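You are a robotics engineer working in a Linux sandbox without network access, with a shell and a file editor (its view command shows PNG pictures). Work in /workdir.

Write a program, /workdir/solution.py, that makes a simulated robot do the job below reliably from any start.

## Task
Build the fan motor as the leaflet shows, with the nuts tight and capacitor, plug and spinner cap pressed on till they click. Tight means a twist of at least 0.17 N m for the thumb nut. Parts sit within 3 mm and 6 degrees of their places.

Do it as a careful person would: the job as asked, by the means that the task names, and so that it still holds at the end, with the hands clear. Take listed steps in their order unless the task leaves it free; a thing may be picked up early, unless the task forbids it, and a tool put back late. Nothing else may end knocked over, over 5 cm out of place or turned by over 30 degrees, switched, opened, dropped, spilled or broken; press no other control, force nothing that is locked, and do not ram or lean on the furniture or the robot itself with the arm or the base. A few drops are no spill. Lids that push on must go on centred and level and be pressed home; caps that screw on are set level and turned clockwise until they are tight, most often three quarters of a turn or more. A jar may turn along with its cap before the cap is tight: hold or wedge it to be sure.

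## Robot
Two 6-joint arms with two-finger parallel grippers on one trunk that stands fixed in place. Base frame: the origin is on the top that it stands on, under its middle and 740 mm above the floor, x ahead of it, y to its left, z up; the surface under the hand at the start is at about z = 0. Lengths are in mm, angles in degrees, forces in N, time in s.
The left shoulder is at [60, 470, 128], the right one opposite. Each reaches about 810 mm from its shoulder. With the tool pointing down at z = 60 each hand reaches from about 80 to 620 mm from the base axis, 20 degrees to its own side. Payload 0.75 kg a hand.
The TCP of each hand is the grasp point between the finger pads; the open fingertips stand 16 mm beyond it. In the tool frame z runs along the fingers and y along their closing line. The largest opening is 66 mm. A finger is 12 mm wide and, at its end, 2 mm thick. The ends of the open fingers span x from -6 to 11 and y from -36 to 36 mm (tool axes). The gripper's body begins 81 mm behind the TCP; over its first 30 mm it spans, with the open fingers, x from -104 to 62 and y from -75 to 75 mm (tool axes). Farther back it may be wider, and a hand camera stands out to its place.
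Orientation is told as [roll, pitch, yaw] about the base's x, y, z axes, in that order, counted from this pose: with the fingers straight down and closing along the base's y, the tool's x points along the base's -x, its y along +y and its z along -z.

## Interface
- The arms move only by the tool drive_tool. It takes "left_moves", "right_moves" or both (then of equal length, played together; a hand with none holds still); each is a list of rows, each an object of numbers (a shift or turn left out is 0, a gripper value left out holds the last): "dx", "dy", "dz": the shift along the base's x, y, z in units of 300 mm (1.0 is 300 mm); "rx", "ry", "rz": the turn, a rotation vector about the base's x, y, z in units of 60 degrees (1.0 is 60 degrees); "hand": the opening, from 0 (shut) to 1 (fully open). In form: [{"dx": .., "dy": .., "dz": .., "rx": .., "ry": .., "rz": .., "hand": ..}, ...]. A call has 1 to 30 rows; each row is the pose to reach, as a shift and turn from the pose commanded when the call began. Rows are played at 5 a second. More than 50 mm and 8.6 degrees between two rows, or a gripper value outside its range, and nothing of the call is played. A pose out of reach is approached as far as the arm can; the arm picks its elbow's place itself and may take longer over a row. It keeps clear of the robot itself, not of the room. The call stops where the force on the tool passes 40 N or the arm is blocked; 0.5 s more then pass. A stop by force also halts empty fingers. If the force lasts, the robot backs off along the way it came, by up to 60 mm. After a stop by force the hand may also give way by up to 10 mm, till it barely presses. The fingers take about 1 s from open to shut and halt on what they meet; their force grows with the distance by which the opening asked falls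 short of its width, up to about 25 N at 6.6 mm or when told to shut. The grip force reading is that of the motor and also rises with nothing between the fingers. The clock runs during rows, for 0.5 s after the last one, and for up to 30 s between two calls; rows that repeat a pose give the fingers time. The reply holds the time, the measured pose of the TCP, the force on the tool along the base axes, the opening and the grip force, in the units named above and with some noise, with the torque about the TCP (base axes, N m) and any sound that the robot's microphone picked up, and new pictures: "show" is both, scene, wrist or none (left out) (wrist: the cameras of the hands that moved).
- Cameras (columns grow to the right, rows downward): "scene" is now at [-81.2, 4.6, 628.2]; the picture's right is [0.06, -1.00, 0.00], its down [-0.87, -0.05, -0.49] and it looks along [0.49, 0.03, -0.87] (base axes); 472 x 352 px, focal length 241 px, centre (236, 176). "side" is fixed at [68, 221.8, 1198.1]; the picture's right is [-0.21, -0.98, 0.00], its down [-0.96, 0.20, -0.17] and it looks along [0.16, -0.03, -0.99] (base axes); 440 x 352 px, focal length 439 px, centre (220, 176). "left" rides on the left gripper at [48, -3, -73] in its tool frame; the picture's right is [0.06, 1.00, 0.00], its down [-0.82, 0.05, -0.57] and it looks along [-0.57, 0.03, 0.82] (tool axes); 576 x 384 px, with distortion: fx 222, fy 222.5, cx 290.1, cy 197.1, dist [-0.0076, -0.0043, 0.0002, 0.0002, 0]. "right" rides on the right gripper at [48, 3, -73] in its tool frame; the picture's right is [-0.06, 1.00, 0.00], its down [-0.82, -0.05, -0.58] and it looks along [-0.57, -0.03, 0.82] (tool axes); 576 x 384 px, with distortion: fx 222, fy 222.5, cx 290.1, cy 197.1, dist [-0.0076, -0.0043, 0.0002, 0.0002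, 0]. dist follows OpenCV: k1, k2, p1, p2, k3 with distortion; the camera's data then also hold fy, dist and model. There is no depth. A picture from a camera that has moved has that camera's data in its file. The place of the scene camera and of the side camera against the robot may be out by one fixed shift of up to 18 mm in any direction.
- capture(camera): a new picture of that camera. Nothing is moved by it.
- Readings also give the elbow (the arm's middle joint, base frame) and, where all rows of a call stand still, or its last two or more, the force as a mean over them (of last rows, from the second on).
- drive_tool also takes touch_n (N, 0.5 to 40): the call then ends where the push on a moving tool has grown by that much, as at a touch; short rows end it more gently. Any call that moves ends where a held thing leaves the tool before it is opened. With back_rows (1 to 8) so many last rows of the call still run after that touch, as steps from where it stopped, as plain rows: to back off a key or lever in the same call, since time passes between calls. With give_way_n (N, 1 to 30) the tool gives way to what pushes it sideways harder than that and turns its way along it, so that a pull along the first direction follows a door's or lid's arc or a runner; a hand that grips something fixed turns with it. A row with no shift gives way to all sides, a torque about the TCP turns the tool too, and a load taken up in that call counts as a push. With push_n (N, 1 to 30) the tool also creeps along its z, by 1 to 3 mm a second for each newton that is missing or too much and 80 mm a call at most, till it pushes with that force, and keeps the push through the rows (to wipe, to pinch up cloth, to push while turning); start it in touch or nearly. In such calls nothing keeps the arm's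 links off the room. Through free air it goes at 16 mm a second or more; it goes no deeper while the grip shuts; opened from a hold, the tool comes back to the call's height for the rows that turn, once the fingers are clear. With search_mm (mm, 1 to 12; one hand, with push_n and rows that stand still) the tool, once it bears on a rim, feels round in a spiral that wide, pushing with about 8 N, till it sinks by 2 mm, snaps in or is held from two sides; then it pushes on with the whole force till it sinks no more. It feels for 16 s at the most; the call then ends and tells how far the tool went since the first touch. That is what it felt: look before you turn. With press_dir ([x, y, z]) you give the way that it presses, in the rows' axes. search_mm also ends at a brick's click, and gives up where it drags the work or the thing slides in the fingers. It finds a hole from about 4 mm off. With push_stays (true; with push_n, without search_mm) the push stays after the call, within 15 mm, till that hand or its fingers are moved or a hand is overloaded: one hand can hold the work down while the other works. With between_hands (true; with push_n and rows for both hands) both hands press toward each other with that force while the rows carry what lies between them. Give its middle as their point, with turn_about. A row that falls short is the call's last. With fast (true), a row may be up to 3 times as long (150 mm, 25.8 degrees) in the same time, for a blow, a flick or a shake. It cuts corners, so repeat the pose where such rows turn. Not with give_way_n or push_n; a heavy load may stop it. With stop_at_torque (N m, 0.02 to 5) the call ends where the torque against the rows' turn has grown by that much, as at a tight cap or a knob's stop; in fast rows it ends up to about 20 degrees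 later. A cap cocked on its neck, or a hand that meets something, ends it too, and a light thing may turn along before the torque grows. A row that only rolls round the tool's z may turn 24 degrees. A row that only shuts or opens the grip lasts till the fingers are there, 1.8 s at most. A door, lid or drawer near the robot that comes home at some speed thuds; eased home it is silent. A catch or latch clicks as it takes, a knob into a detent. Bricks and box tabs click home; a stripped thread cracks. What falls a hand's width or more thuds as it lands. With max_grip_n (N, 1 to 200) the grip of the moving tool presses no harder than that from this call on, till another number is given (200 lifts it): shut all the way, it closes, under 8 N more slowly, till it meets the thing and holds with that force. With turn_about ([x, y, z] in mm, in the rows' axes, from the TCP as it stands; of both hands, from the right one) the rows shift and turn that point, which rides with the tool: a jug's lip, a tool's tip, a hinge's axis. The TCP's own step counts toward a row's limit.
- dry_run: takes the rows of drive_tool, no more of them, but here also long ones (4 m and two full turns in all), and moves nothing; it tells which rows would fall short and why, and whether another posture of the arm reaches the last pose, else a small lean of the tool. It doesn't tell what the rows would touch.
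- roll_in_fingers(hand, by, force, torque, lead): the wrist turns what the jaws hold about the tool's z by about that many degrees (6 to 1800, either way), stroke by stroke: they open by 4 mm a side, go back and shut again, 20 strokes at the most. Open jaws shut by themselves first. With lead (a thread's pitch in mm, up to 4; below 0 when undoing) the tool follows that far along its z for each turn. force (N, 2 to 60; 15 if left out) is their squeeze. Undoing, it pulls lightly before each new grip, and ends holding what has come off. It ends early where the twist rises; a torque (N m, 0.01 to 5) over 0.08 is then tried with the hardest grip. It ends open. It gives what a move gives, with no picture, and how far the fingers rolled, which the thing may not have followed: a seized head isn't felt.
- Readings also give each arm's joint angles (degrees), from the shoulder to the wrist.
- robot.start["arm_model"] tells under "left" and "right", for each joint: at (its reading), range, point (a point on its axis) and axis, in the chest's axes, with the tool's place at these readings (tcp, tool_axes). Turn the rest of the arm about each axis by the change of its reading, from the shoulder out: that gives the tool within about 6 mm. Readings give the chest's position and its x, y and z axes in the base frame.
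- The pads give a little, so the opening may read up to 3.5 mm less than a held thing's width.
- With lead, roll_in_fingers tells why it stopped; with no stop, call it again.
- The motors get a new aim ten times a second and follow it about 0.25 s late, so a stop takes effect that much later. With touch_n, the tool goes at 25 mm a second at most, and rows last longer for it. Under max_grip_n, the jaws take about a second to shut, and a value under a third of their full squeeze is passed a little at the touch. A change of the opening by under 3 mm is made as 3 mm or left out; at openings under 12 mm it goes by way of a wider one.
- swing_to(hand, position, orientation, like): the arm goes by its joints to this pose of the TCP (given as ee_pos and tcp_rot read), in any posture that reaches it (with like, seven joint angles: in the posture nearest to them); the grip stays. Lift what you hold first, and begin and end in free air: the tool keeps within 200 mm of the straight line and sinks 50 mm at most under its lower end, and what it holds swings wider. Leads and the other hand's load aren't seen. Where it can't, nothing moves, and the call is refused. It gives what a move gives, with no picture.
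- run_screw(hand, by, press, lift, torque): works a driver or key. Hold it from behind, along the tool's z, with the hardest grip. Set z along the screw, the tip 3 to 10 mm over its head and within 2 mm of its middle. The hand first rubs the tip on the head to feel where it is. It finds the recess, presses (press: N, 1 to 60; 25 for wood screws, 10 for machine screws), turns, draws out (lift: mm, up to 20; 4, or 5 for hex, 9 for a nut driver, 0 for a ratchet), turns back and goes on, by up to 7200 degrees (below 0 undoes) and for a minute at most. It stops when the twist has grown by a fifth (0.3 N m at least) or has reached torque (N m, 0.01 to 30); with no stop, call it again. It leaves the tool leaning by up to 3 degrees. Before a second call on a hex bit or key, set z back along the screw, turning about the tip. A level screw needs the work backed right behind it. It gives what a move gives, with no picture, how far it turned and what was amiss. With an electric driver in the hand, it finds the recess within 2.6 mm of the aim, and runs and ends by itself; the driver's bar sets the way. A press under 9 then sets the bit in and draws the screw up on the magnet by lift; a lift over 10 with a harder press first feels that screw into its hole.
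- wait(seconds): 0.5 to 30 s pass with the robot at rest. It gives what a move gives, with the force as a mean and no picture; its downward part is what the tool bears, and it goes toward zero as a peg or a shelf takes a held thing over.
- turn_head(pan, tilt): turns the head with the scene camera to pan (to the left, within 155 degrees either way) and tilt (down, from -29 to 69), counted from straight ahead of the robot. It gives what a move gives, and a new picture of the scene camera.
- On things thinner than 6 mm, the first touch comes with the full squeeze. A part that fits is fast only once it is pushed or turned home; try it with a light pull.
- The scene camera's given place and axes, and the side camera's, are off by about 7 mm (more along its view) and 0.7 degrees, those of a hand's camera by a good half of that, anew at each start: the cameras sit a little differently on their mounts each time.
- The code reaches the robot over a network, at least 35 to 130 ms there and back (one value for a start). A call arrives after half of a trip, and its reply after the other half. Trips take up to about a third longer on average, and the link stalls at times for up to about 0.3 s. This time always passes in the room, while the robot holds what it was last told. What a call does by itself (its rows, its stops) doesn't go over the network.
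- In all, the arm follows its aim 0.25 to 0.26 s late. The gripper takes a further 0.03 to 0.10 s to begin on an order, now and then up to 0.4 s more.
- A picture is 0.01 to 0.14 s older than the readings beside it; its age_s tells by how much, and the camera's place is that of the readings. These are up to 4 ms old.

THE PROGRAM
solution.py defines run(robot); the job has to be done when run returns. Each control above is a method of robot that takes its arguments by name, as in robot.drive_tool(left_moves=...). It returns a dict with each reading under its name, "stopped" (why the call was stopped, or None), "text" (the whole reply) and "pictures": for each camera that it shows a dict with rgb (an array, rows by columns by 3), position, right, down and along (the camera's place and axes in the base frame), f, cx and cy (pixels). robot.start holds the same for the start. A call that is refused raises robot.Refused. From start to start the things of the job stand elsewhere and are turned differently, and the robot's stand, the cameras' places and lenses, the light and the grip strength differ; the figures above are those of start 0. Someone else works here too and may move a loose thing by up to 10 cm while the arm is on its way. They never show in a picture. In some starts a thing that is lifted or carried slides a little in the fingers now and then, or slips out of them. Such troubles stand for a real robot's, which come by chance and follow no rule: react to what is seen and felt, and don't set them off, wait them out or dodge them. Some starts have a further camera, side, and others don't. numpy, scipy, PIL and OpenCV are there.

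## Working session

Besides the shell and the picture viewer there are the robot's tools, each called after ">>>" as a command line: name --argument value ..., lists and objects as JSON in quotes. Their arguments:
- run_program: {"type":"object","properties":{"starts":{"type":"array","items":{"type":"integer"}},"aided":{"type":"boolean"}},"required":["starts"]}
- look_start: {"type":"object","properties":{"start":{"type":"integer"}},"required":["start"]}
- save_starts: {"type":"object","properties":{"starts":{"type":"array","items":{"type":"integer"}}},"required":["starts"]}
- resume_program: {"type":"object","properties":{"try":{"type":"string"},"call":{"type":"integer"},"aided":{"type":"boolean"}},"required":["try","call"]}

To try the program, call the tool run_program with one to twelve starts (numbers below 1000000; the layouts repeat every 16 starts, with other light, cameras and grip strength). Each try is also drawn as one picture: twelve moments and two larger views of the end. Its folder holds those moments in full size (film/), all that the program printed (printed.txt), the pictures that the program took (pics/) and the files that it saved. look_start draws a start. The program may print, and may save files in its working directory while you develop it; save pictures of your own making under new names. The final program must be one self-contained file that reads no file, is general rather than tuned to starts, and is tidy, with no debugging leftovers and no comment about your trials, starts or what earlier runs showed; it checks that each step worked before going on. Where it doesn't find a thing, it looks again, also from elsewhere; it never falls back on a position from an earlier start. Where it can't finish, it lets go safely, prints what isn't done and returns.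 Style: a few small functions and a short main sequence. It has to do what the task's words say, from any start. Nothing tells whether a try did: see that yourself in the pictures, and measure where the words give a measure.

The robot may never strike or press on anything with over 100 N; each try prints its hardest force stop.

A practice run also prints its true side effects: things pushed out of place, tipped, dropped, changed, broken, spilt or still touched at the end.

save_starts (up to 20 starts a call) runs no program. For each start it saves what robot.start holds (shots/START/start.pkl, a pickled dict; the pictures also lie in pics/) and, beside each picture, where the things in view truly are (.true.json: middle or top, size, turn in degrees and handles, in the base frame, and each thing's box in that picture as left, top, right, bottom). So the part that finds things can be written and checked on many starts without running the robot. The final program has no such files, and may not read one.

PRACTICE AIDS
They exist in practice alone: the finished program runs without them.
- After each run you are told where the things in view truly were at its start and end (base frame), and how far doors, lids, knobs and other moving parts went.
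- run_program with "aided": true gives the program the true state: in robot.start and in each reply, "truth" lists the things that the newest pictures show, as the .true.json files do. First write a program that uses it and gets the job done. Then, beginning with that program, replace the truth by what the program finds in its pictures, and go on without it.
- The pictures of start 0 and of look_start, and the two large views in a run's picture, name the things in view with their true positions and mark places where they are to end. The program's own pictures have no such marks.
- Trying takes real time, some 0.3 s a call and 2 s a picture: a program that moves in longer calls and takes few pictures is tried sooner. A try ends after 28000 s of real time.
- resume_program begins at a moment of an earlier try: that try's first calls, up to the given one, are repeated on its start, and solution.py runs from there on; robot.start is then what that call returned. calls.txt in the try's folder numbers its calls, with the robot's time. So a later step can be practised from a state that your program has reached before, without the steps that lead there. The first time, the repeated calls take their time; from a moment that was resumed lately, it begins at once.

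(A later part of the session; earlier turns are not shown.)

>>> run_program --starts '[0,6,1,8,9,2,10,12]' --aided true

```text
start 0: the program ran to its end; ended at 1043 s after 361 calls; force stops 0; side effects: none; picture: runs/012_start0/film.png
truly, at the start (base frame, mm): motor bearing middle [335.0, -163.0, 17.0], turned -141.0 degrees; stator yoke middle [187.0, 283.0, 13.0], turned 146.0 degrees; red wound pole middle [444.0, 149.0, 26.0], turned -32.0 degrees; yellow wound pole middle [318.0, -324.0, 26.0], turned -176.0 degrees; red wound pole middle [172.0, -84.0, 26.0], turned -23.0 degrees; yellow wound pole middle [159.0, 16.0, 26.0], turned 40.0 degrees; rotor middle [487.0, -215.0, 71.0], turned 118.0 degrees; brass spacer middle [252.0, 72.0, 17.0], turned 73.0 degrees; motor bearing middle [415.0, 72.0, 5.0], turned 11.0 degrees; front end shield middle [401.0, 283.0, 19.0], turned 63.0 degrees; drive collar middle [480.0, -298.0, 5.0], turned -21.0 degrees; fan impeller middle [407.0, 558.0, 13.0], turned 11.0 degrees; thumb nut middle [171.0, 77.0, 8.0], turned 36.0 degrees; thumb nut middle [249.0, 137.0, 18.0], turned 157.0 degrees; thumb nut middle [138.0, 135.0, 8.0], turned -25.0 degrees; thumb nut middle [203.0, 134.0, 8.0], turned 96.0 degrees
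truly, at the end (base frame, mm): motor bearing middle [340.0, 138.0, 31.0], turned 39.0 degrees; stator yoke middle [187.0, 283.0, 13.0], turned 146.0 degrees; red wound pole middle [445.0, 148.0, 26.0], turned -27.0 degrees; yellow wound pole middle [318.0, -324.0, 26.0], turned -176.0 degrees; red wound pole middle [71.0, -15.0, 14.0], turned 161.0 degrees; yellow wound pole middle [159.0, 16.0, 26.0], turned 40.0 degrees; rotor middle [269.0, 91.0, 61.0], turned -4.0 degrees; brass spacer middle [317.0, 128.0, 31.0], turned 102.0 degrees; motor bearing middle [415.0, 72.0, 5.0], turned 11.0 degrees; front end shield middle [401.0, 283.0, 19.0], turned 63.0 degrees; drive collar middle [321.0, 130.0, 44.0], turned 83.0 degrees; fan impeller middle [351.0, 143.0, 54.0], turned -18.0 degrees; thumb nut middle [171.0, 77.0, 8.0], turned 36.0 degrees; thumb nut middle [249.0, 137.0, 18.0], turned 157.0 degrees; thumb nut middle [138.0, 135.0, 8.0], turned -25.0 degrees; thumb nut middle [203.0, 134.0, 8.0], turned 96.0 degrees
calls 361 cpu 140

start 6: the program ran to its end; ended at 663 s after 207 calls; force stops 0; side effects: none; picture: runs/012_start6/film.png
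truly, at the start (base frame, mm): motor bearing middle [226.0, 159.0, 5.0], turned 136.0 degrees; stator yoke middle [236.0, 325.0, 13.0], turned -143.0 degrees; red wound pole middle [501.0, -124.0, 26.0], turned -40.0 degrees; yellow wound pole middle [390.0, 31.0, 26.0], turned 53.0 degrees; red wound pole middle [357.0, -204.0, 38.0], turned -100.0 degrees; yellow wound pole middle [258.0, -93.0, 38.0], turned 3.0 degrees; rotor middle [426.0, -319.0, 71.0], turned -75.0 degrees; brass spacer middle [456.0, -150.0, 7.0], turned -79.0 degrees; motor bearing middle [411.0, 212.0, 5.0], turned 179.0 degrees; front end shield middle [386.0, 341.0, 19.0], turned -80.0 degrees; drive collar middle [81.0, -157.0, 5.0], turned 119.0 degrees; fan impeller middle [357.0, 550.0, 13.0], turned -16.0 degrees; thumb nut middle [377.0, -97.0, 20.0], turned 114.0 degrees; thumb nut middle [161.0, -37.0, 8.0], turned 101.0 degrees; thumb nut middle [281.0, -282.0, 20.0], turned 119.0 degrees; thumb nut middle [424.0, 99.0, 8.0], turned 45.0 degrees
truly, at the end (base frame, mm): motor bearing middle [318.0, 130.0, 29.0], turned 146.0 degrees; stator yoke middle [236.0, 325.0, 13.0], turned -143.0 degrees; red wound pole middle [560.0, -178.0, 14.0], turned -128.0 degrees; yellow wound pole middle [390.0, 31.0, 26.0], turned 53.0 degrees; red wound pole middle [357.0, -204.0, 38.0], turned -100.0 degrees; yellow wound pole middle [258.0, -93.0, 38.0], turned 3.0 degrees; rotor middle [317.0, 131.0, 95.0], turned -64.0 degrees; brass spacer middle [317.0, 131.0, 77.0], turned 49.0 degrees; motor bearing middle [411.0, 212.0, 5.0], turned 179.0 degrees; front end shield middle [386.0, 341.0, 19.0], turned -80.0 degrees; drive collar middle [81.0, -157.0, 5.0], turned 119.0 degrees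; fan impeller middle [357.0, 550.0, 13.0], turned -16.0 degrees; thumb nut middle [377.0, -97.0, 20.0], turned 114.0 degrees; thumb nut middle [161.0, -37.0, 8.0], turned 101.0 degrees; thumb nut middle [281.0, -282.0, 20.0], turned 119.0 degrees; fan capacitor middle [223.0, -188.0, 20.0], turned -177.0 degrees
calls 207 cpu 116

start 1: the program ran to its end; ended at 739 s after 228 calls; force stops 0; side effects: none; picture: runs/012_start1/film.png
truly, at the start (base frame, mm): motor bearing middle [453.0, 52.0, 5.0], turned -93.0 degrees; stator yoke middle [159.0, 297.0, 13.0], turned -92.0 degrees; red wound pole middle [313.0, -189.0, 38.0], turned -152.0 degrees; yellow wound pole middle [450.0, -309.0, 26.0], turned 37.0 degrees; red wound pole middle [240.0, -20.0, 38.0], turned 100.0 degrees; yellow wound pole middle [162.0, -23.0, 26.0], turned 40.0 degrees; rotor middle [280.0, -322.0, 71.0], turned 124.0 degrees; brass spacer middle [381.0, -109.0, 19.0], turned 175.0 degrees; motor bearing middle [407.0, 155.0, 10.0], turned -31.0 degrees; front end shield middle [401.0, 288.0, 19.0], turned 72.0 degrees; drive collar middle [332.0, 17.0, 5.0], turned -173.0 degrees; fan impeller middle [341.0, 508.0, 13.0], turned -12.0 degrees; thumb nut middle [463.0, -95.0, 8.0], turned 78.0 degrees; thumb nut middle [160.0, 125.0, 8.0], turned 56.0 degrees; thumb nut middle [186.0, -175.0, 8.0], turned -20.0 degrees; thumb nut middle [163.0, -247.0, 8.0], turned -37.0 degrees
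truly, at the end (base frame, mm): motor bearing middle [453.0, 52.0, 5.0], turned -93.0 degrees; stator yoke middle [318.0, 129.0, 53.0], turned -90.0 degrees; red wound pole middle [318.0, 97.0, 54.0], turned -90.0 degrees; yellow wound pole middle [293.0, 128.0, 53.0], turned -180.0 degrees; red wound pole middle [318.0, 162.0, 54.0], turned 90.0 degrees; yellow wound pole middle [351.0, 129.0, 54.0], turned 0.0 degrees; rotor middle [280.0, -322.0, 71.0], turned 124.0 degrees; brass spacer middle [381.0, -109.0, 19.0], turned 175.0 degrees; motor bearing middle [407.0, 155.0, 10.0], turned -31.0 degrees; front end shield middle [401.0, 288.0, 19.0], turned 72.0 degrees; drive collar middle [332.0, 17.0, 5.0], turned -173.0 degrees; fan impeller middle [341.0, 508.0, 13.0], turned -12.0 degrees; thumb nut middle [463.0, -95.0, 8.0], turned 78.0 degrees; thumb nut middle [160.0, 125.0, 8.0], turned 56.0 degrees; thumb nut middle [186.0, -175.0, 8.0], turned -20.0 degrees; thumb nut middle [163.0, -247.0, 8.0], turned -37.0 degrees
calls 228 cpu 110

start 8: the program ran to its end; ended at 1126 s after 228 calls; force stops 0; side effects: none; picture: runs/012_start8/film.png
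truly, at the start (base frame, mm): motor bearing middle [446.0, 87.0, 10.0], turned -175.0 degrees; stator yoke middle [246.0, 366.0, 13.0], turned -73.0 degrees; red wound pole middle [194.0, -51.0, 26.0], turned 128.0 degrees; yellow wound pole middle [187.0, -136.0, 26.0], turned 69.0 degrees; red wound pole middle [191.0, 23.0, 26.0], turned 133.0 degrees; yellow wound pole middle [539.0, -125.0, 14.0], turned -109.0 degrees; rotor middle [483.0, -155.0, 83.0], turned 174.0 degrees; brass spacer middle [512.0, 153.0, 7.0], turned -156.0 degrees; motor bearing middle [259.0, 156.0, 5.0], turned 22.0 degrees; front end shield middle [397.0, 374.0, 19.0], turned -116.0 degrees; drive collar middle [203.0, 169.0, 5.0], turned -25.0 degrees; fan impeller middle [309.0, 621.0, 13.0], turned -116.0 degrees; thumb nut middle [340.0, -62.0, 20.0], turned 50.0 degrees; thumb nut middle [330.0, -265.0, 8.0], turned 147.0 degrees; thumb nut middle [388.0, -247.0, 8.0], turned 1.0 degrees; thumb nut middle [416.0, 23.0, 20.0], turned -55.0 degrees
truly, at the end (base frame, mm): motor bearing middle [446.0, 87.0, 10.0], turned -175.0 degrees; stator yoke middle [368.0, 180.0, 53.0], turned -90.0 degrees; red wound pole middle [194.0, -51.0, 26.0], turned 128.0 degrees; yellow wound pole middle [187.0, -136.0, 26.0], turned 69.0 degrees; red wound pole middle [191.0, 23.0, 26.0], turned 133.0 degrees; yellow wound pole middle [539.0, -125.0, 14.0], turned -109.0 degrees; rotor middle [483.0, -155.0, 83.0], turned 174.0 degrees; brass spacer middle [512.0, 153.0, 7.0], turned -156.0 degrees; motor bearing middle [259.0, 156.0, 5.0], turned 22.0 degrees; front end shield middle [367.0, 179.0, 85.0], turned 180.0 degrees; drive collar middle [203.0, 169.0, 5.0], turned -25.0 degrees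; fan impeller middle [309.0, 621.0, 13.0], turned -116.0 degrees; thumb nut middle [340.0, -62.0, 20.0], turned 50.0 degrees; thumb nut middle [330.0, -265.0, 8.0], turned 147.0 degrees; thumb nut middle [326.0, 222.0, 104.0], turned 45.0 degrees; thumb nut middle [410.0, 222.0, 104.0], turned 159.0 degrees
calls 228 cpu 121

start 9: the program ran to its end; ended at 995 s after 385 calls; force stops 0; side effects: none; picture: runs/012_start9/film.png
truly, at the start (base frame, mm): motor bearing middle [136.0, 124.0, 5.0], turned -156.0 degrees; stator yoke middle [231.0, 319.0, 13.0], turned -96.0 degrees; red wound pole middle [175.0, -20.0, 38.0], turned 104.0 degrees; yellow wound pole middle [148.0, 75.0, 26.0], turned -1.0 degrees; red wound pole middle [411.0, 169.0, 26.0], turned 40.0 degrees; yellow wound pole middle [107.0, -286.0, 14.0], turned -112.0 degrees; rotor middle [98.0, -164.0, 71.0], turned 27.0 degrees; brass spacer middle [256.0, 101.0, 17.0], turned 51.0 degrees; motor bearing middle [206.0, 105.0, 5.0], turned 8.0 degrees; front end shield middle [371.0, 311.0, 19.0], turned -78.0 degrees; drive collar middle [453.0, -239.0, 5.0], turned -58.0 degrees; fan impeller middle [265.0, 537.0, 13.0], turned -118.0 degrees; thumb nut middle [491.0, -138.0, 8.0], turned 125.0 degrees; thumb nut middle [291.0, -89.0, 20.0], turned 122.0 degrees; thumb nut middle [357.0, -336.0, 8.0], turned -167.0 degrees; thumb nut middle [343.0, -235.0, 20.0], turned 152.0 degrees
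truly, at the end (base frame, mm): motor bearing middle [136.0, 124.0, 5.0], turned -156.0 degrees; stator yoke middle [318.0, 130.0, 53.0], turned -90.0 degrees; red wound pole middle [174.0, -20.0, 38.0], turned 105.0 degrees; yellow wound pole middle [148.0, 75.0, 26.0], turned -1.0 degrees; red wound pole middle [411.0, 169.0, 26.0], turned 40.0 degrees; yellow wound pole middle [107.0, -286.0, 14.0], turned -112.0 degrees; rotor middle [98.0, -164.0, 71.0], turned 27.0 degrees; brass spacer middle [256.0, 101.0, 17.0], turned 51.0 degrees; motor bearing middle [206.0, 105.0, 5.0], turned 8.0 degrees; front end shield middle [318.0, 130.0, 85.0], turned -90.0 degrees; drive collar middle [453.0, -239.0, 5.0], turned -58.0 degrees; fan impeller middle [265.0, 537.0, 13.0], turned -118.0 degrees; thumb nut middle [491.0, -138.0, 8.0], turned 125.0 degrees; thumb nut middle [108.0, 190.0, 11.0], turned 120.0 degrees; thumb nut middle [357.0, -336.0, 8.0], turned -167.0 degrees; thumb nut middle [342.0, -235.0, 20.0], turned 152.0 degrees
calls 385 cpu 189

start 2: the program ran to its end; ended at 559 s after 155 calls; force stops 0; side effects: none; picture: runs/012_start2/film.png
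truly, at the start (base frame, mm): motor bearing middle [115.0, -12.0, 5.0], turned -37.0 degrees; stator yoke middle [80.0, 277.0, 13.0], turned -37.0 degrees; red wound pole middle [138.0, 231.0, 14.0], turned 2.0 degrees; yellow wound pole middle [254.0, -242.0, 38.0], turned -19.0 degrees; red wound pole middle [286.0, -79.0, 38.0], turned 82.0 degrees; yellow wound pole middle [358.0, -270.0, 38.0], turned -81.0 degrees; rotor middle [114.0, -253.0, 71.0], turned 136.0 degrees; brass spacer middle [385.0, 67.0, 7.0], turned -124.0 degrees; motor bearing middle [335.0, 85.0, 15.0], turned 21.0 degrees; front end shield middle [287.0, 313.0, 19.0], turned 123.0 degrees; drive collar middle [58.0, 86.0, 5.0], turned 6.0 degrees; fan impeller middle [247.0, 515.0, 13.0], turned -110.0 degrees; thumb nut middle [307.0, -228.0, 20.0], turned 79.0 degrees; thumb nut middle [339.0, -361.0, 8.0], turned 168.0 degrees; thumb nut middle [84.0, -133.0, 8.0], turned 20.0 degrees; thumb nut middle [221.0, -343.0, 10.0], turned 45.0 degrees
truly, at the end (base frame, mm): motor bearing middle [266.0, 83.0, 31.0], turned -46.0 degrees; stator yoke middle [80.0, 277.0, 13.0], turned -37.0 degrees; red wound pole middle [213.0, 236.0, 14.0], turned 0.0 degrees; yellow wound pole middle [254.0, -242.0, 38.0], turned -19.0 degrees; red wound pole middle [286.0, -79.0, 38.0], turned 82.0 degrees; yellow wound pole middle [358.0, -270.0, 38.0], turned -81.0 degrees; rotor middle [114.0, -253.0, 71.0], turned 136.0 degrees; brass spacer middle [385.0, 67.0, 7.0], turned -124.0 degrees; motor bearing middle [335.0, 85.0, 15.0], turned 21.0 degrees; front end shield middle [287.0, 313.0, 19.0], turned 123.0 degrees; drive collar middle [58.0, 86.0, 5.0], turned 6.0 degrees; fan impeller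 middle [247.0, 515.0, 13.0], turned -110.0 degrees; thumb nut middle [307.0, -228.0, 20.0], turned 79.0 degrees; thumb nut middle [339.0, -361.0, 8.0], turned 168.0 degrees; thumb nut middle [84.0, -133.0, 8.0], turned 20.0 degrees; thumb nut middle [221.0, -343.0, 10.0], turned 45.0 degrees
calls 155 cpu 99

start 10: the program ran to its end; ended at 630 s after 175 calls; force stops 0; side effects: none; picture: runs/012_start10/film.png
truly, at the start (base frame, mm): motor bearing middle [358.0, 267.0, 5.0], turned 146.0 degrees; stator yoke middle [149.0, 260.0, 13.0], turned -101.0 degrees; red wound pole middle [234.0, 38.0, 26.0], turned 25.0 degrees; yellow wound pole middle [449.0, -80.0, 26.0], turned -39.0 degrees; red wound pole middle [413.0, 61.0, 26.0], turned -106.0 degrees; yellow wound pole middle [459.0, -270.0, 26.0], turned 87.0 degrees; rotor middle [360.0, -300.0, 71.0], turned -77.0 degrees; brass spacer middle [287.0, -173.0, 19.0], turned -22.0 degrees; motor bearing middle [574.0, -226.0, 5.0], turned 80.0 degrees; front end shield middle [315.0, 374.0, 19.0], turned 176.0 degrees; drive collar middle [116.0, 77.0, 5.0], turned 173.0 degrees; fan impeller middle [288.0, 594.0, 13.0], turned 3.0 degrees; thumb nut middle [374.0, -210.0, 20.0], turned 83.0 degrees; thumb nut middle [172.0, -150.0, 11.0], turned -94.0 degrees; thumb nut middle [341.0, -145.0, 20.0], turned -68.0 degrees; thumb nut middle [201.0, 126.0, 8.0], turned -152.0 degrees
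truly, at the end (base frame, mm): motor bearing middle [321.0, 128.0, 31.0], turned 135.0 degrees; stator yoke middle [149.0, 260.0, 13.0], turned -101.0 degrees; red wound pole middle [234.0, 38.0, 26.0], turned 25.0 degrees; yellow wound pole middle [449.0, -80.0, 26.0], turned -39.0 degrees; red wound pole middle [413.0, 61.0, 26.0], turned -106.0 degrees; yellow wound pole middle [541.0, -266.0, 26.0], turned 87.0 degrees; rotor middle [360.0, -300.0, 71.0], turned -77.0 degrees; brass spacer middle [287.0, -173.0, 19.0], turned -22.0 degrees; motor bearing middle [574.0, -226.0, 5.0], turned 80.0 degrees; front end shield middle [315.0, 374.0, 19.0], turned 176.0 degrees; drive collar middle [116.0, 77.0, 5.0], turned 173.0 degrees; fan impeller middle [288.0, 594.0, 13.0], turned 3.0 degrees; thumb nut middle [374.0, -210.0, 20.0], turned 83.0 degrees; thumb nut middle [172.0, -150.0, 11.0], turned -94.0 degrees; thumb nut middle [341.0, -145.0, 20.0], turned -68.0 degrees; thumb nut middle [201.0, 126.0, 8.0], turned -152.0 degrees
calls 175 cpu 108

start 12: the program ran to its end; ended at 839 s after 294 calls; force stops 0; side effects: none; picture: runs/012_start12/film.png
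truly, at the start (base frame, mm): motor bearing middle [441.0, 128.0, 5.0], turned -25.0 degrees; stator yoke middle [119.0, 278.0, 13.0], turned -16.0 degrees; red wound pole middle [215.0, 49.0, 26.0], turned 168.0 degrees; yellow wound pole middle [200.0, -123.0, 38.0], turned 39.0 degrees; red wound pole middle [134.0, -186.0, 14.0], turned -118.0 degrees; yellow wound pole middle [366.0, 33.0, 26.0], turned 18.0 degrees; rotor middle [457.0, -126.0, 71.0], turned 69.0 degrees; brass spacer middle [161.0, 163.0, 7.0], turned -125.0 degrees; motor bearing middle [344.0, -138.0, 17.0], turned 91.0 degrees; front end shield middle [409.0, 302.0, 19.0], turned -70.0 degrees; drive collar middle [418.0, -76.0, 17.0], turned -88.0 degrees; fan impeller middle [411.0, 524.0, 13.0], turned 53.0 degrees; thumb nut middle [268.0, 275.0, 8.0], turned 99.0 degrees; thumb nut middle [135.0, 22.0, 8.0], turned -94.0 degrees; thumb nut middle [132.0, -158.0, 8.0], turned 77.0 degrees; thumb nut middle [339.0, -285.0, 20.0], turned 96.0 degrees
truly, at the end (base frame, mm): motor bearing middle [441.0, 128.0, 5.0], turned -25.0 degrees; stator yoke middle [317.0, 130.0, 53.0], turned 0.0 degrees; red wound pole middle [215.0, 48.0, 26.0], turned 168.0 degrees; yellow wound pole middle [200.0, -123.0, 38.0], turned 39.0 degrees; red wound pole middle [134.0, -186.0, 14.0], turned -118.0 degrees; yellow wound pole middle [366.0, 33.0, 26.0], turned 18.0 degrees; rotor middle [457.0, -126.0, 71.0], turned 69.0 degrees; brass spacer middle [161.0, 163.0, 7.0], turned -125.0 degrees; motor bearing middle [319.0, 118.0, 33.0], turned 67.0 degrees; front end shield middle [409.0, 302.0, 19.0], turned -70.0 degrees; drive collar middle [418.0, -76.0, 17.0], turned -88.0 degrees; fan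 impeller middle [411.0, 524.0, 13.0], turned 53.0 degrees; thumb nut middle [268.0, 275.0, 8.0], turned 99.0 degrees; thumb nut middle [135.0, 22.0, 8.0], turned -94.0 degrees; thumb nut middle [132.0, -158.0, 8.0], turned 77.0 degrees; thumb nut middle [339.0, -285.0, 20.0], turned 96.0 degrees
calls 294 cpu 166
```

```bash
cd /workdir; ls; wc -l src/*.py; ls runs | tail -20
```

```text
exp
pics
runs
shots
solution.py
src
src_old1
src_old2
src_old3
start0
tools
view
  105 src/a_geom.py
  186 src/b_solid.py
  140 src/c_models.py
  183 src/d_arm.py
  243 src/e_view.py
  201 src/f_find.py
   68 src/g_calibrate.py
  142 src/h_plan.py
  156 src/i_bench.py
  149 src/j_handle.py
  145 src/k_build.py
 1718 total
008_start8
009_start0
009_start1
009_start4
009_start7
010_start0
011_start0
011_start1
011_start2
011_start6
011_start8
011_start9
012_start0
012_start1
012_start10
012_start12
012_start2
012_start6
012_start8
012_start9
```

```bash
cd /workdir; cat src/k_build.py; cat exp/e9.py
```

```text
# ---------------------------------------------------------------- building

# A step gives the part, its place on the base, the built-in part that guides it, how far above its place it meets
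# the first rim and how far below all others it counts as in, and how far the hand may lean.
Step = collections.namedtuple('Step', 'kind place guide rim slack lean', defaults=(3, 15))
STEPS = [
    Step(BEARING, shift(z=24.1), None, 2, 0.9),
    Step(YOKE, shift(z=40.1), None, 67.9),
    *[Step(kind, turn(Z, angle) @ shift(32.6, 0, 28.6), YOKE, 37.5, lean=8)
      for kind, angle in ((RED_POLE, 90), (RED_POLE, 270), (YELLOW_POLE, 0), (YELLOW_POLE, 180))],
    Step(ROTOR, shift(z=24.1), BEARING, 42, 4),
    Step(SPACER, shift(z=69.1), ROTOR, 97),
    Step(BEARING, shift(z=83.1), ROTOR, 83),
    Step(SHIELD, shift(z=66.1), None, 41.9, 2),
    *[Step(NUT, quarter @ shift(STUD, STUD, 97.2), None, 10.8, 7.5, 0) for quarter in QUARTERS],
    Step(PLUG, shift(0, 85, 24.1), None, 9, 4.5, 8),
    Step(CAPACITOR, shift(0, -85, 24.1), None, 8.5, 4.5, 8),
    Step(COLLAR, shift(z=116.7), ROTOR, 49.4),
    Step(IMPELLER, shift(z=126.7), ROTOR, 39.4),
    Step(CAP, shift(z=154.2), ROTOR, 11.9, 4.5, 8),
]


def drift(bench, view):
    """The small move that takes the motor from where it is kept to where this view shows it."""
    base = bench.fixed[BASE]
    others = [(kind, at) for kind, at in view.hand + bench.near(base[:3, 3]) if kind is not BASE]
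    fitted = fit(BASE, [view], base, stiffness(1.2, 0.3, lever=view.at[:3, 3] - base[:3, 3]), others)
    log('   base share %.2f len %.0f' % (fitted.share, fitted.length), difference(fitted.at, base) * DEG)
    dump(view, [(BASE, fitted.at)], 'base', others)
    return fitted.at @ inverse(base)


def beside(bench, part, view, moved):
    """What may hide a built-in part in a view that shows the motor moved by so much."""
    return view.hand + [(kind, moved @ at) for kind, at in bench.near(part.middle, part)]


def place_of(bench, step):
    """Where a step's part belongs, going by how its guide sits."""
    guide = next((part for part in bench.built if part.kind is step.guide), None)
    if not guide:
        return bench.fixed[BASE] @ step.place
    nominal = bench.fixed[BASE] @ next(other.place for other in STEPS if other.kind is step.guide)
    leaning = onto(Z, guide.at[:3, 2]) if step.guide is ROTOR else np.eye(4)
    foot = np.r_[guide.at[:2, 3], nominal[2, 3]]
    return shift(*foot) @ leaning @ shift(*-nominal[:3, 3]) @ bench.fixed[BASE] @ step.place


def over(arm, place, height):
    """The tool's pose that has the part in the hand so far above a place."""
    return place @ shift(z=height) @ inverse(arm.load.at)


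def height_over(arm, place):
    return (inverse(place) @ arm.tool @ arm.load.at)[2, 3]


def aim(bench, step):
    """Brings the part in the left hand over its place, and gives that place as the hand's camera has it."""
    arm, place, height = bench.left, place_of(bench, step), max(step.rim, 78 * (step.kind is SHIELD)) + 12
    for _ in range(3):
        goal = over(arm, place, height)
        view = bench.look(arm, goal)
        check_hold(arm, view)
        moved = drift(bench, view)
        for guide in [part for part in bench.built if part.kind is step.guide is not BEARING]:
            prior = stiffness(0.3, (1.5, 1.5, 0.5) if guide.kind is ROTOR else 0.4)
            seen = fit(guide.kind, [view], moved @ guide.at, prior, beside(bench, guide, view, moved))
            log('   guide', guide.kind.name, 'share %.2f len %.0f' % (seen.share, seen.length), difference(seen.at, moved @ guide.at) * DEG)
            dump(view, [(guide.kind, seen.at)], 'guide', beside(bench, guide, view, moved))
            guide.at = inverse(moved) @ seen.at
        place = moved @ place_of(bench, step)
        if np.linalg.norm((over(arm, place, height) - goal)[:3, 3]) < 2:
            break
    return place


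def lower(arm, place, step):
    """Lowers the part in the hand into its place, feeling for the way in where it bears on a rim. The first rim is
    passed by the shoulder alone, whose moves scatter least. Tells whether the part got there."""
    ready = arm.chain(arm.dipped(arm.solve(over(arm, place, step.rim))[0], -3))[0]
    touched = arm.touch(ready)
    if not touched:
        arm.trim(ready, arm.load.at[:3, 3], 0.45)
        log('  over rim', step.rim, off_place(arm, place))
        touched = arm.drive([arm.dipped(arm.joints, height_over(arm, place) - step.rim + 7)], 10, True, touch_n=8)
    log('  dipped', touched, off_place(arm, place))
    for width in (3, 3, 5, 0):
        if not touched:
            aside = (inverse(place) @ arm.tool @ arm.load.at)[:2, 3]
            log('  lowered', arm.touch(over(arm, place @ shift(*aside * 0.6), -8)), off_place(arm, place))
        if height_over(arm, place) < step.slack or arm.clicked or not width:
            return bool(width) or height_over(arm, place) < step.slack
        arm.seek(-place[:3, 2], width, 10)
        log('  sought', off_place(arm, place), {k: v for k, v in arm.reply.items() if 'went' in k or k in ('stopped', 'heard')}, arm.reply['text'].split('\n')[-1][:150])
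        touched = height_over(arm, place) < step.slack


def press(arm, place):
    """Pushes the part in the hand home, harder each time, till it clicks."""
    for force in (14, 22, 30):
        if not arm.clicked:
            arm.touch(over(arm, place, -12), force, 8)
            log('  pressed', force, off_place(arm, place), arm.reply.get('heard'))
    return arm.clicked


def screw_on(arm, place):
    """Turns the nut in the hand down its stud; tells whether it came tight."""
    arm.load = None
    for _ in range(4):
        arm.note(arm.robot.roll_in_fingers(hand=arm.side, by=900, force=12, torque=0.25, lead=1))
        log('  rolled', (inverse(place) @ arm.tool)[:3, 3], 'roll %.0f gap %.1f' % (arm.joints[5], arm.gap), arm.reply['stopped'], arm.reply.get('heard'), [line for line in arm.reply['text'].split('\n') if not line.startswith(('left_', 'right_', 'chest', 'head', 'truth'))])
        arm.lead = arm.lead_for(arm.joints, 0)
        if arm.reply['stopped']:
            return True
    return False


def insert(bench, step):
    """Takes the part in the left hand to its place and fastens it there."""
    arm, kind, relief = bench.left, step.kind, bench.relief()
    tools = place_of(bench, step) @ kind.alike @ inverse(arm.load.at)
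    spare = arm.solve(shift(z=step.rim + 15) @ tools)[1]
    awkward = costs(arm, tools, arm.gap + 8, relief).clip(0, 50) + (10 - spare).clip(0) / 5 + 20 * tools[:, 2, 2]
    arm.load.at = arm.load.at @ inverse(kind.alike[awkward.argmin()])
    place = aim(bench, step) @ spoil(step)
    opening, arm.clicked = roomy(arm, over(arm, place, 0), arm.gap + np.array([7, 11, 16]), relief), False
    if not lower(arm, place, step):
        arm.move(shift(z=step.rim + 15 - height_over(arm, place)) @ arm.tool, speed=40)
        raise Mishap(f'the {kind.name} would not go in')
    fast = screw_on(arm, place) if kind is NUT else press(arm, place) if kind in (PLUG, CAPACITOR, CAP) else True
    view = let_go(arm, opening)
    moved, part = drift(bench, view), Part(kind, place_of(bench, step))
    others = beside(bench, part, view, moved)
    tight = track(kind, view, moved @ part.at, stiffness((1, 1, 0.3), 1), others, 1, 1)
    free = track(kind, view, moved @ part.at, stiffness(3, 5), others)
    dump(view, [(kind, tight.at)], 'built', others)
    nominal = inverse(moved @ bench.fixed[BASE] @ step.place)
    log(' RESULT', kind.name, fast, 'tight q %.2f' % tight.quality, difference(nominal @ tight.at, np.eye(4)) * DEG, 'free q %.2f' % free.quality, difference(nominal @ free.at, np.eye(4)) * DEG, off_truth(part.middle))
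    part.at = inverse(moved) @ tight.at
    bench.built.append(part)
NEEDED = [s.kind for s in STEPS]
def run(robot):
    r = Logged(robot); bench = Bench(r, NEEDED); t = _time.process_time()
    bench.survey()
    for p in bench.loose: log(p.kind.name, p.middle, 'q %.2f' % p.quality, 'tilt %.0f' % angle_between(p.at[:3, 2], Z))
    checkpoint(bench, 'survey')
    steps(r, bench, ORDER(robot), t)
def steps(r, bench, order, t):
    for n in order:
        step = STEPS[n]; log('STEP', n, step.kind.name, 'cpu %.0f' % (_time.process_time() - t)); spot = None
        for attempt in range(3):
            try:
                if spot is not None:
                    where, spot = spot, None; bench.search(where * [1, 1, 0])
                for arm in bench.arms:
                    if arm.load: put_down(bench, arm)
                fetch(bench, step.kind, place_of(bench, step), step.lean); insert(bench, step); checkpoint(bench, f's{n}'); break
            except Mishap as e: log('MISHAP', e); spot = e.spot
            except Unfinished as e:
                log('UNFINISHED', e); break
            except Exception:
                log('CRASH', _tb.format_exc()); return
    print('calls', r.n, 'cpu %.0f' % (_time.process_time() - t))
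def ORDER(robot):
    order, SPOIL[0] = {0: ((0, 6, 7, 8, 16, 17, 18), 0), 6: ((0, 6, 7, 8), 1.5), 1: ((1, 2, 3, 4, 5), 1.2), 8: ((1, 9, 10, 11), 0), 9: ((1, 9, 10, 11), 1.5),
        2: ((14, 15, 0), 0), 10: ((14, 15, 0), 1.5), 12: ((15, 14, 0, 1), 0)}[which(robot)]
    return order
```

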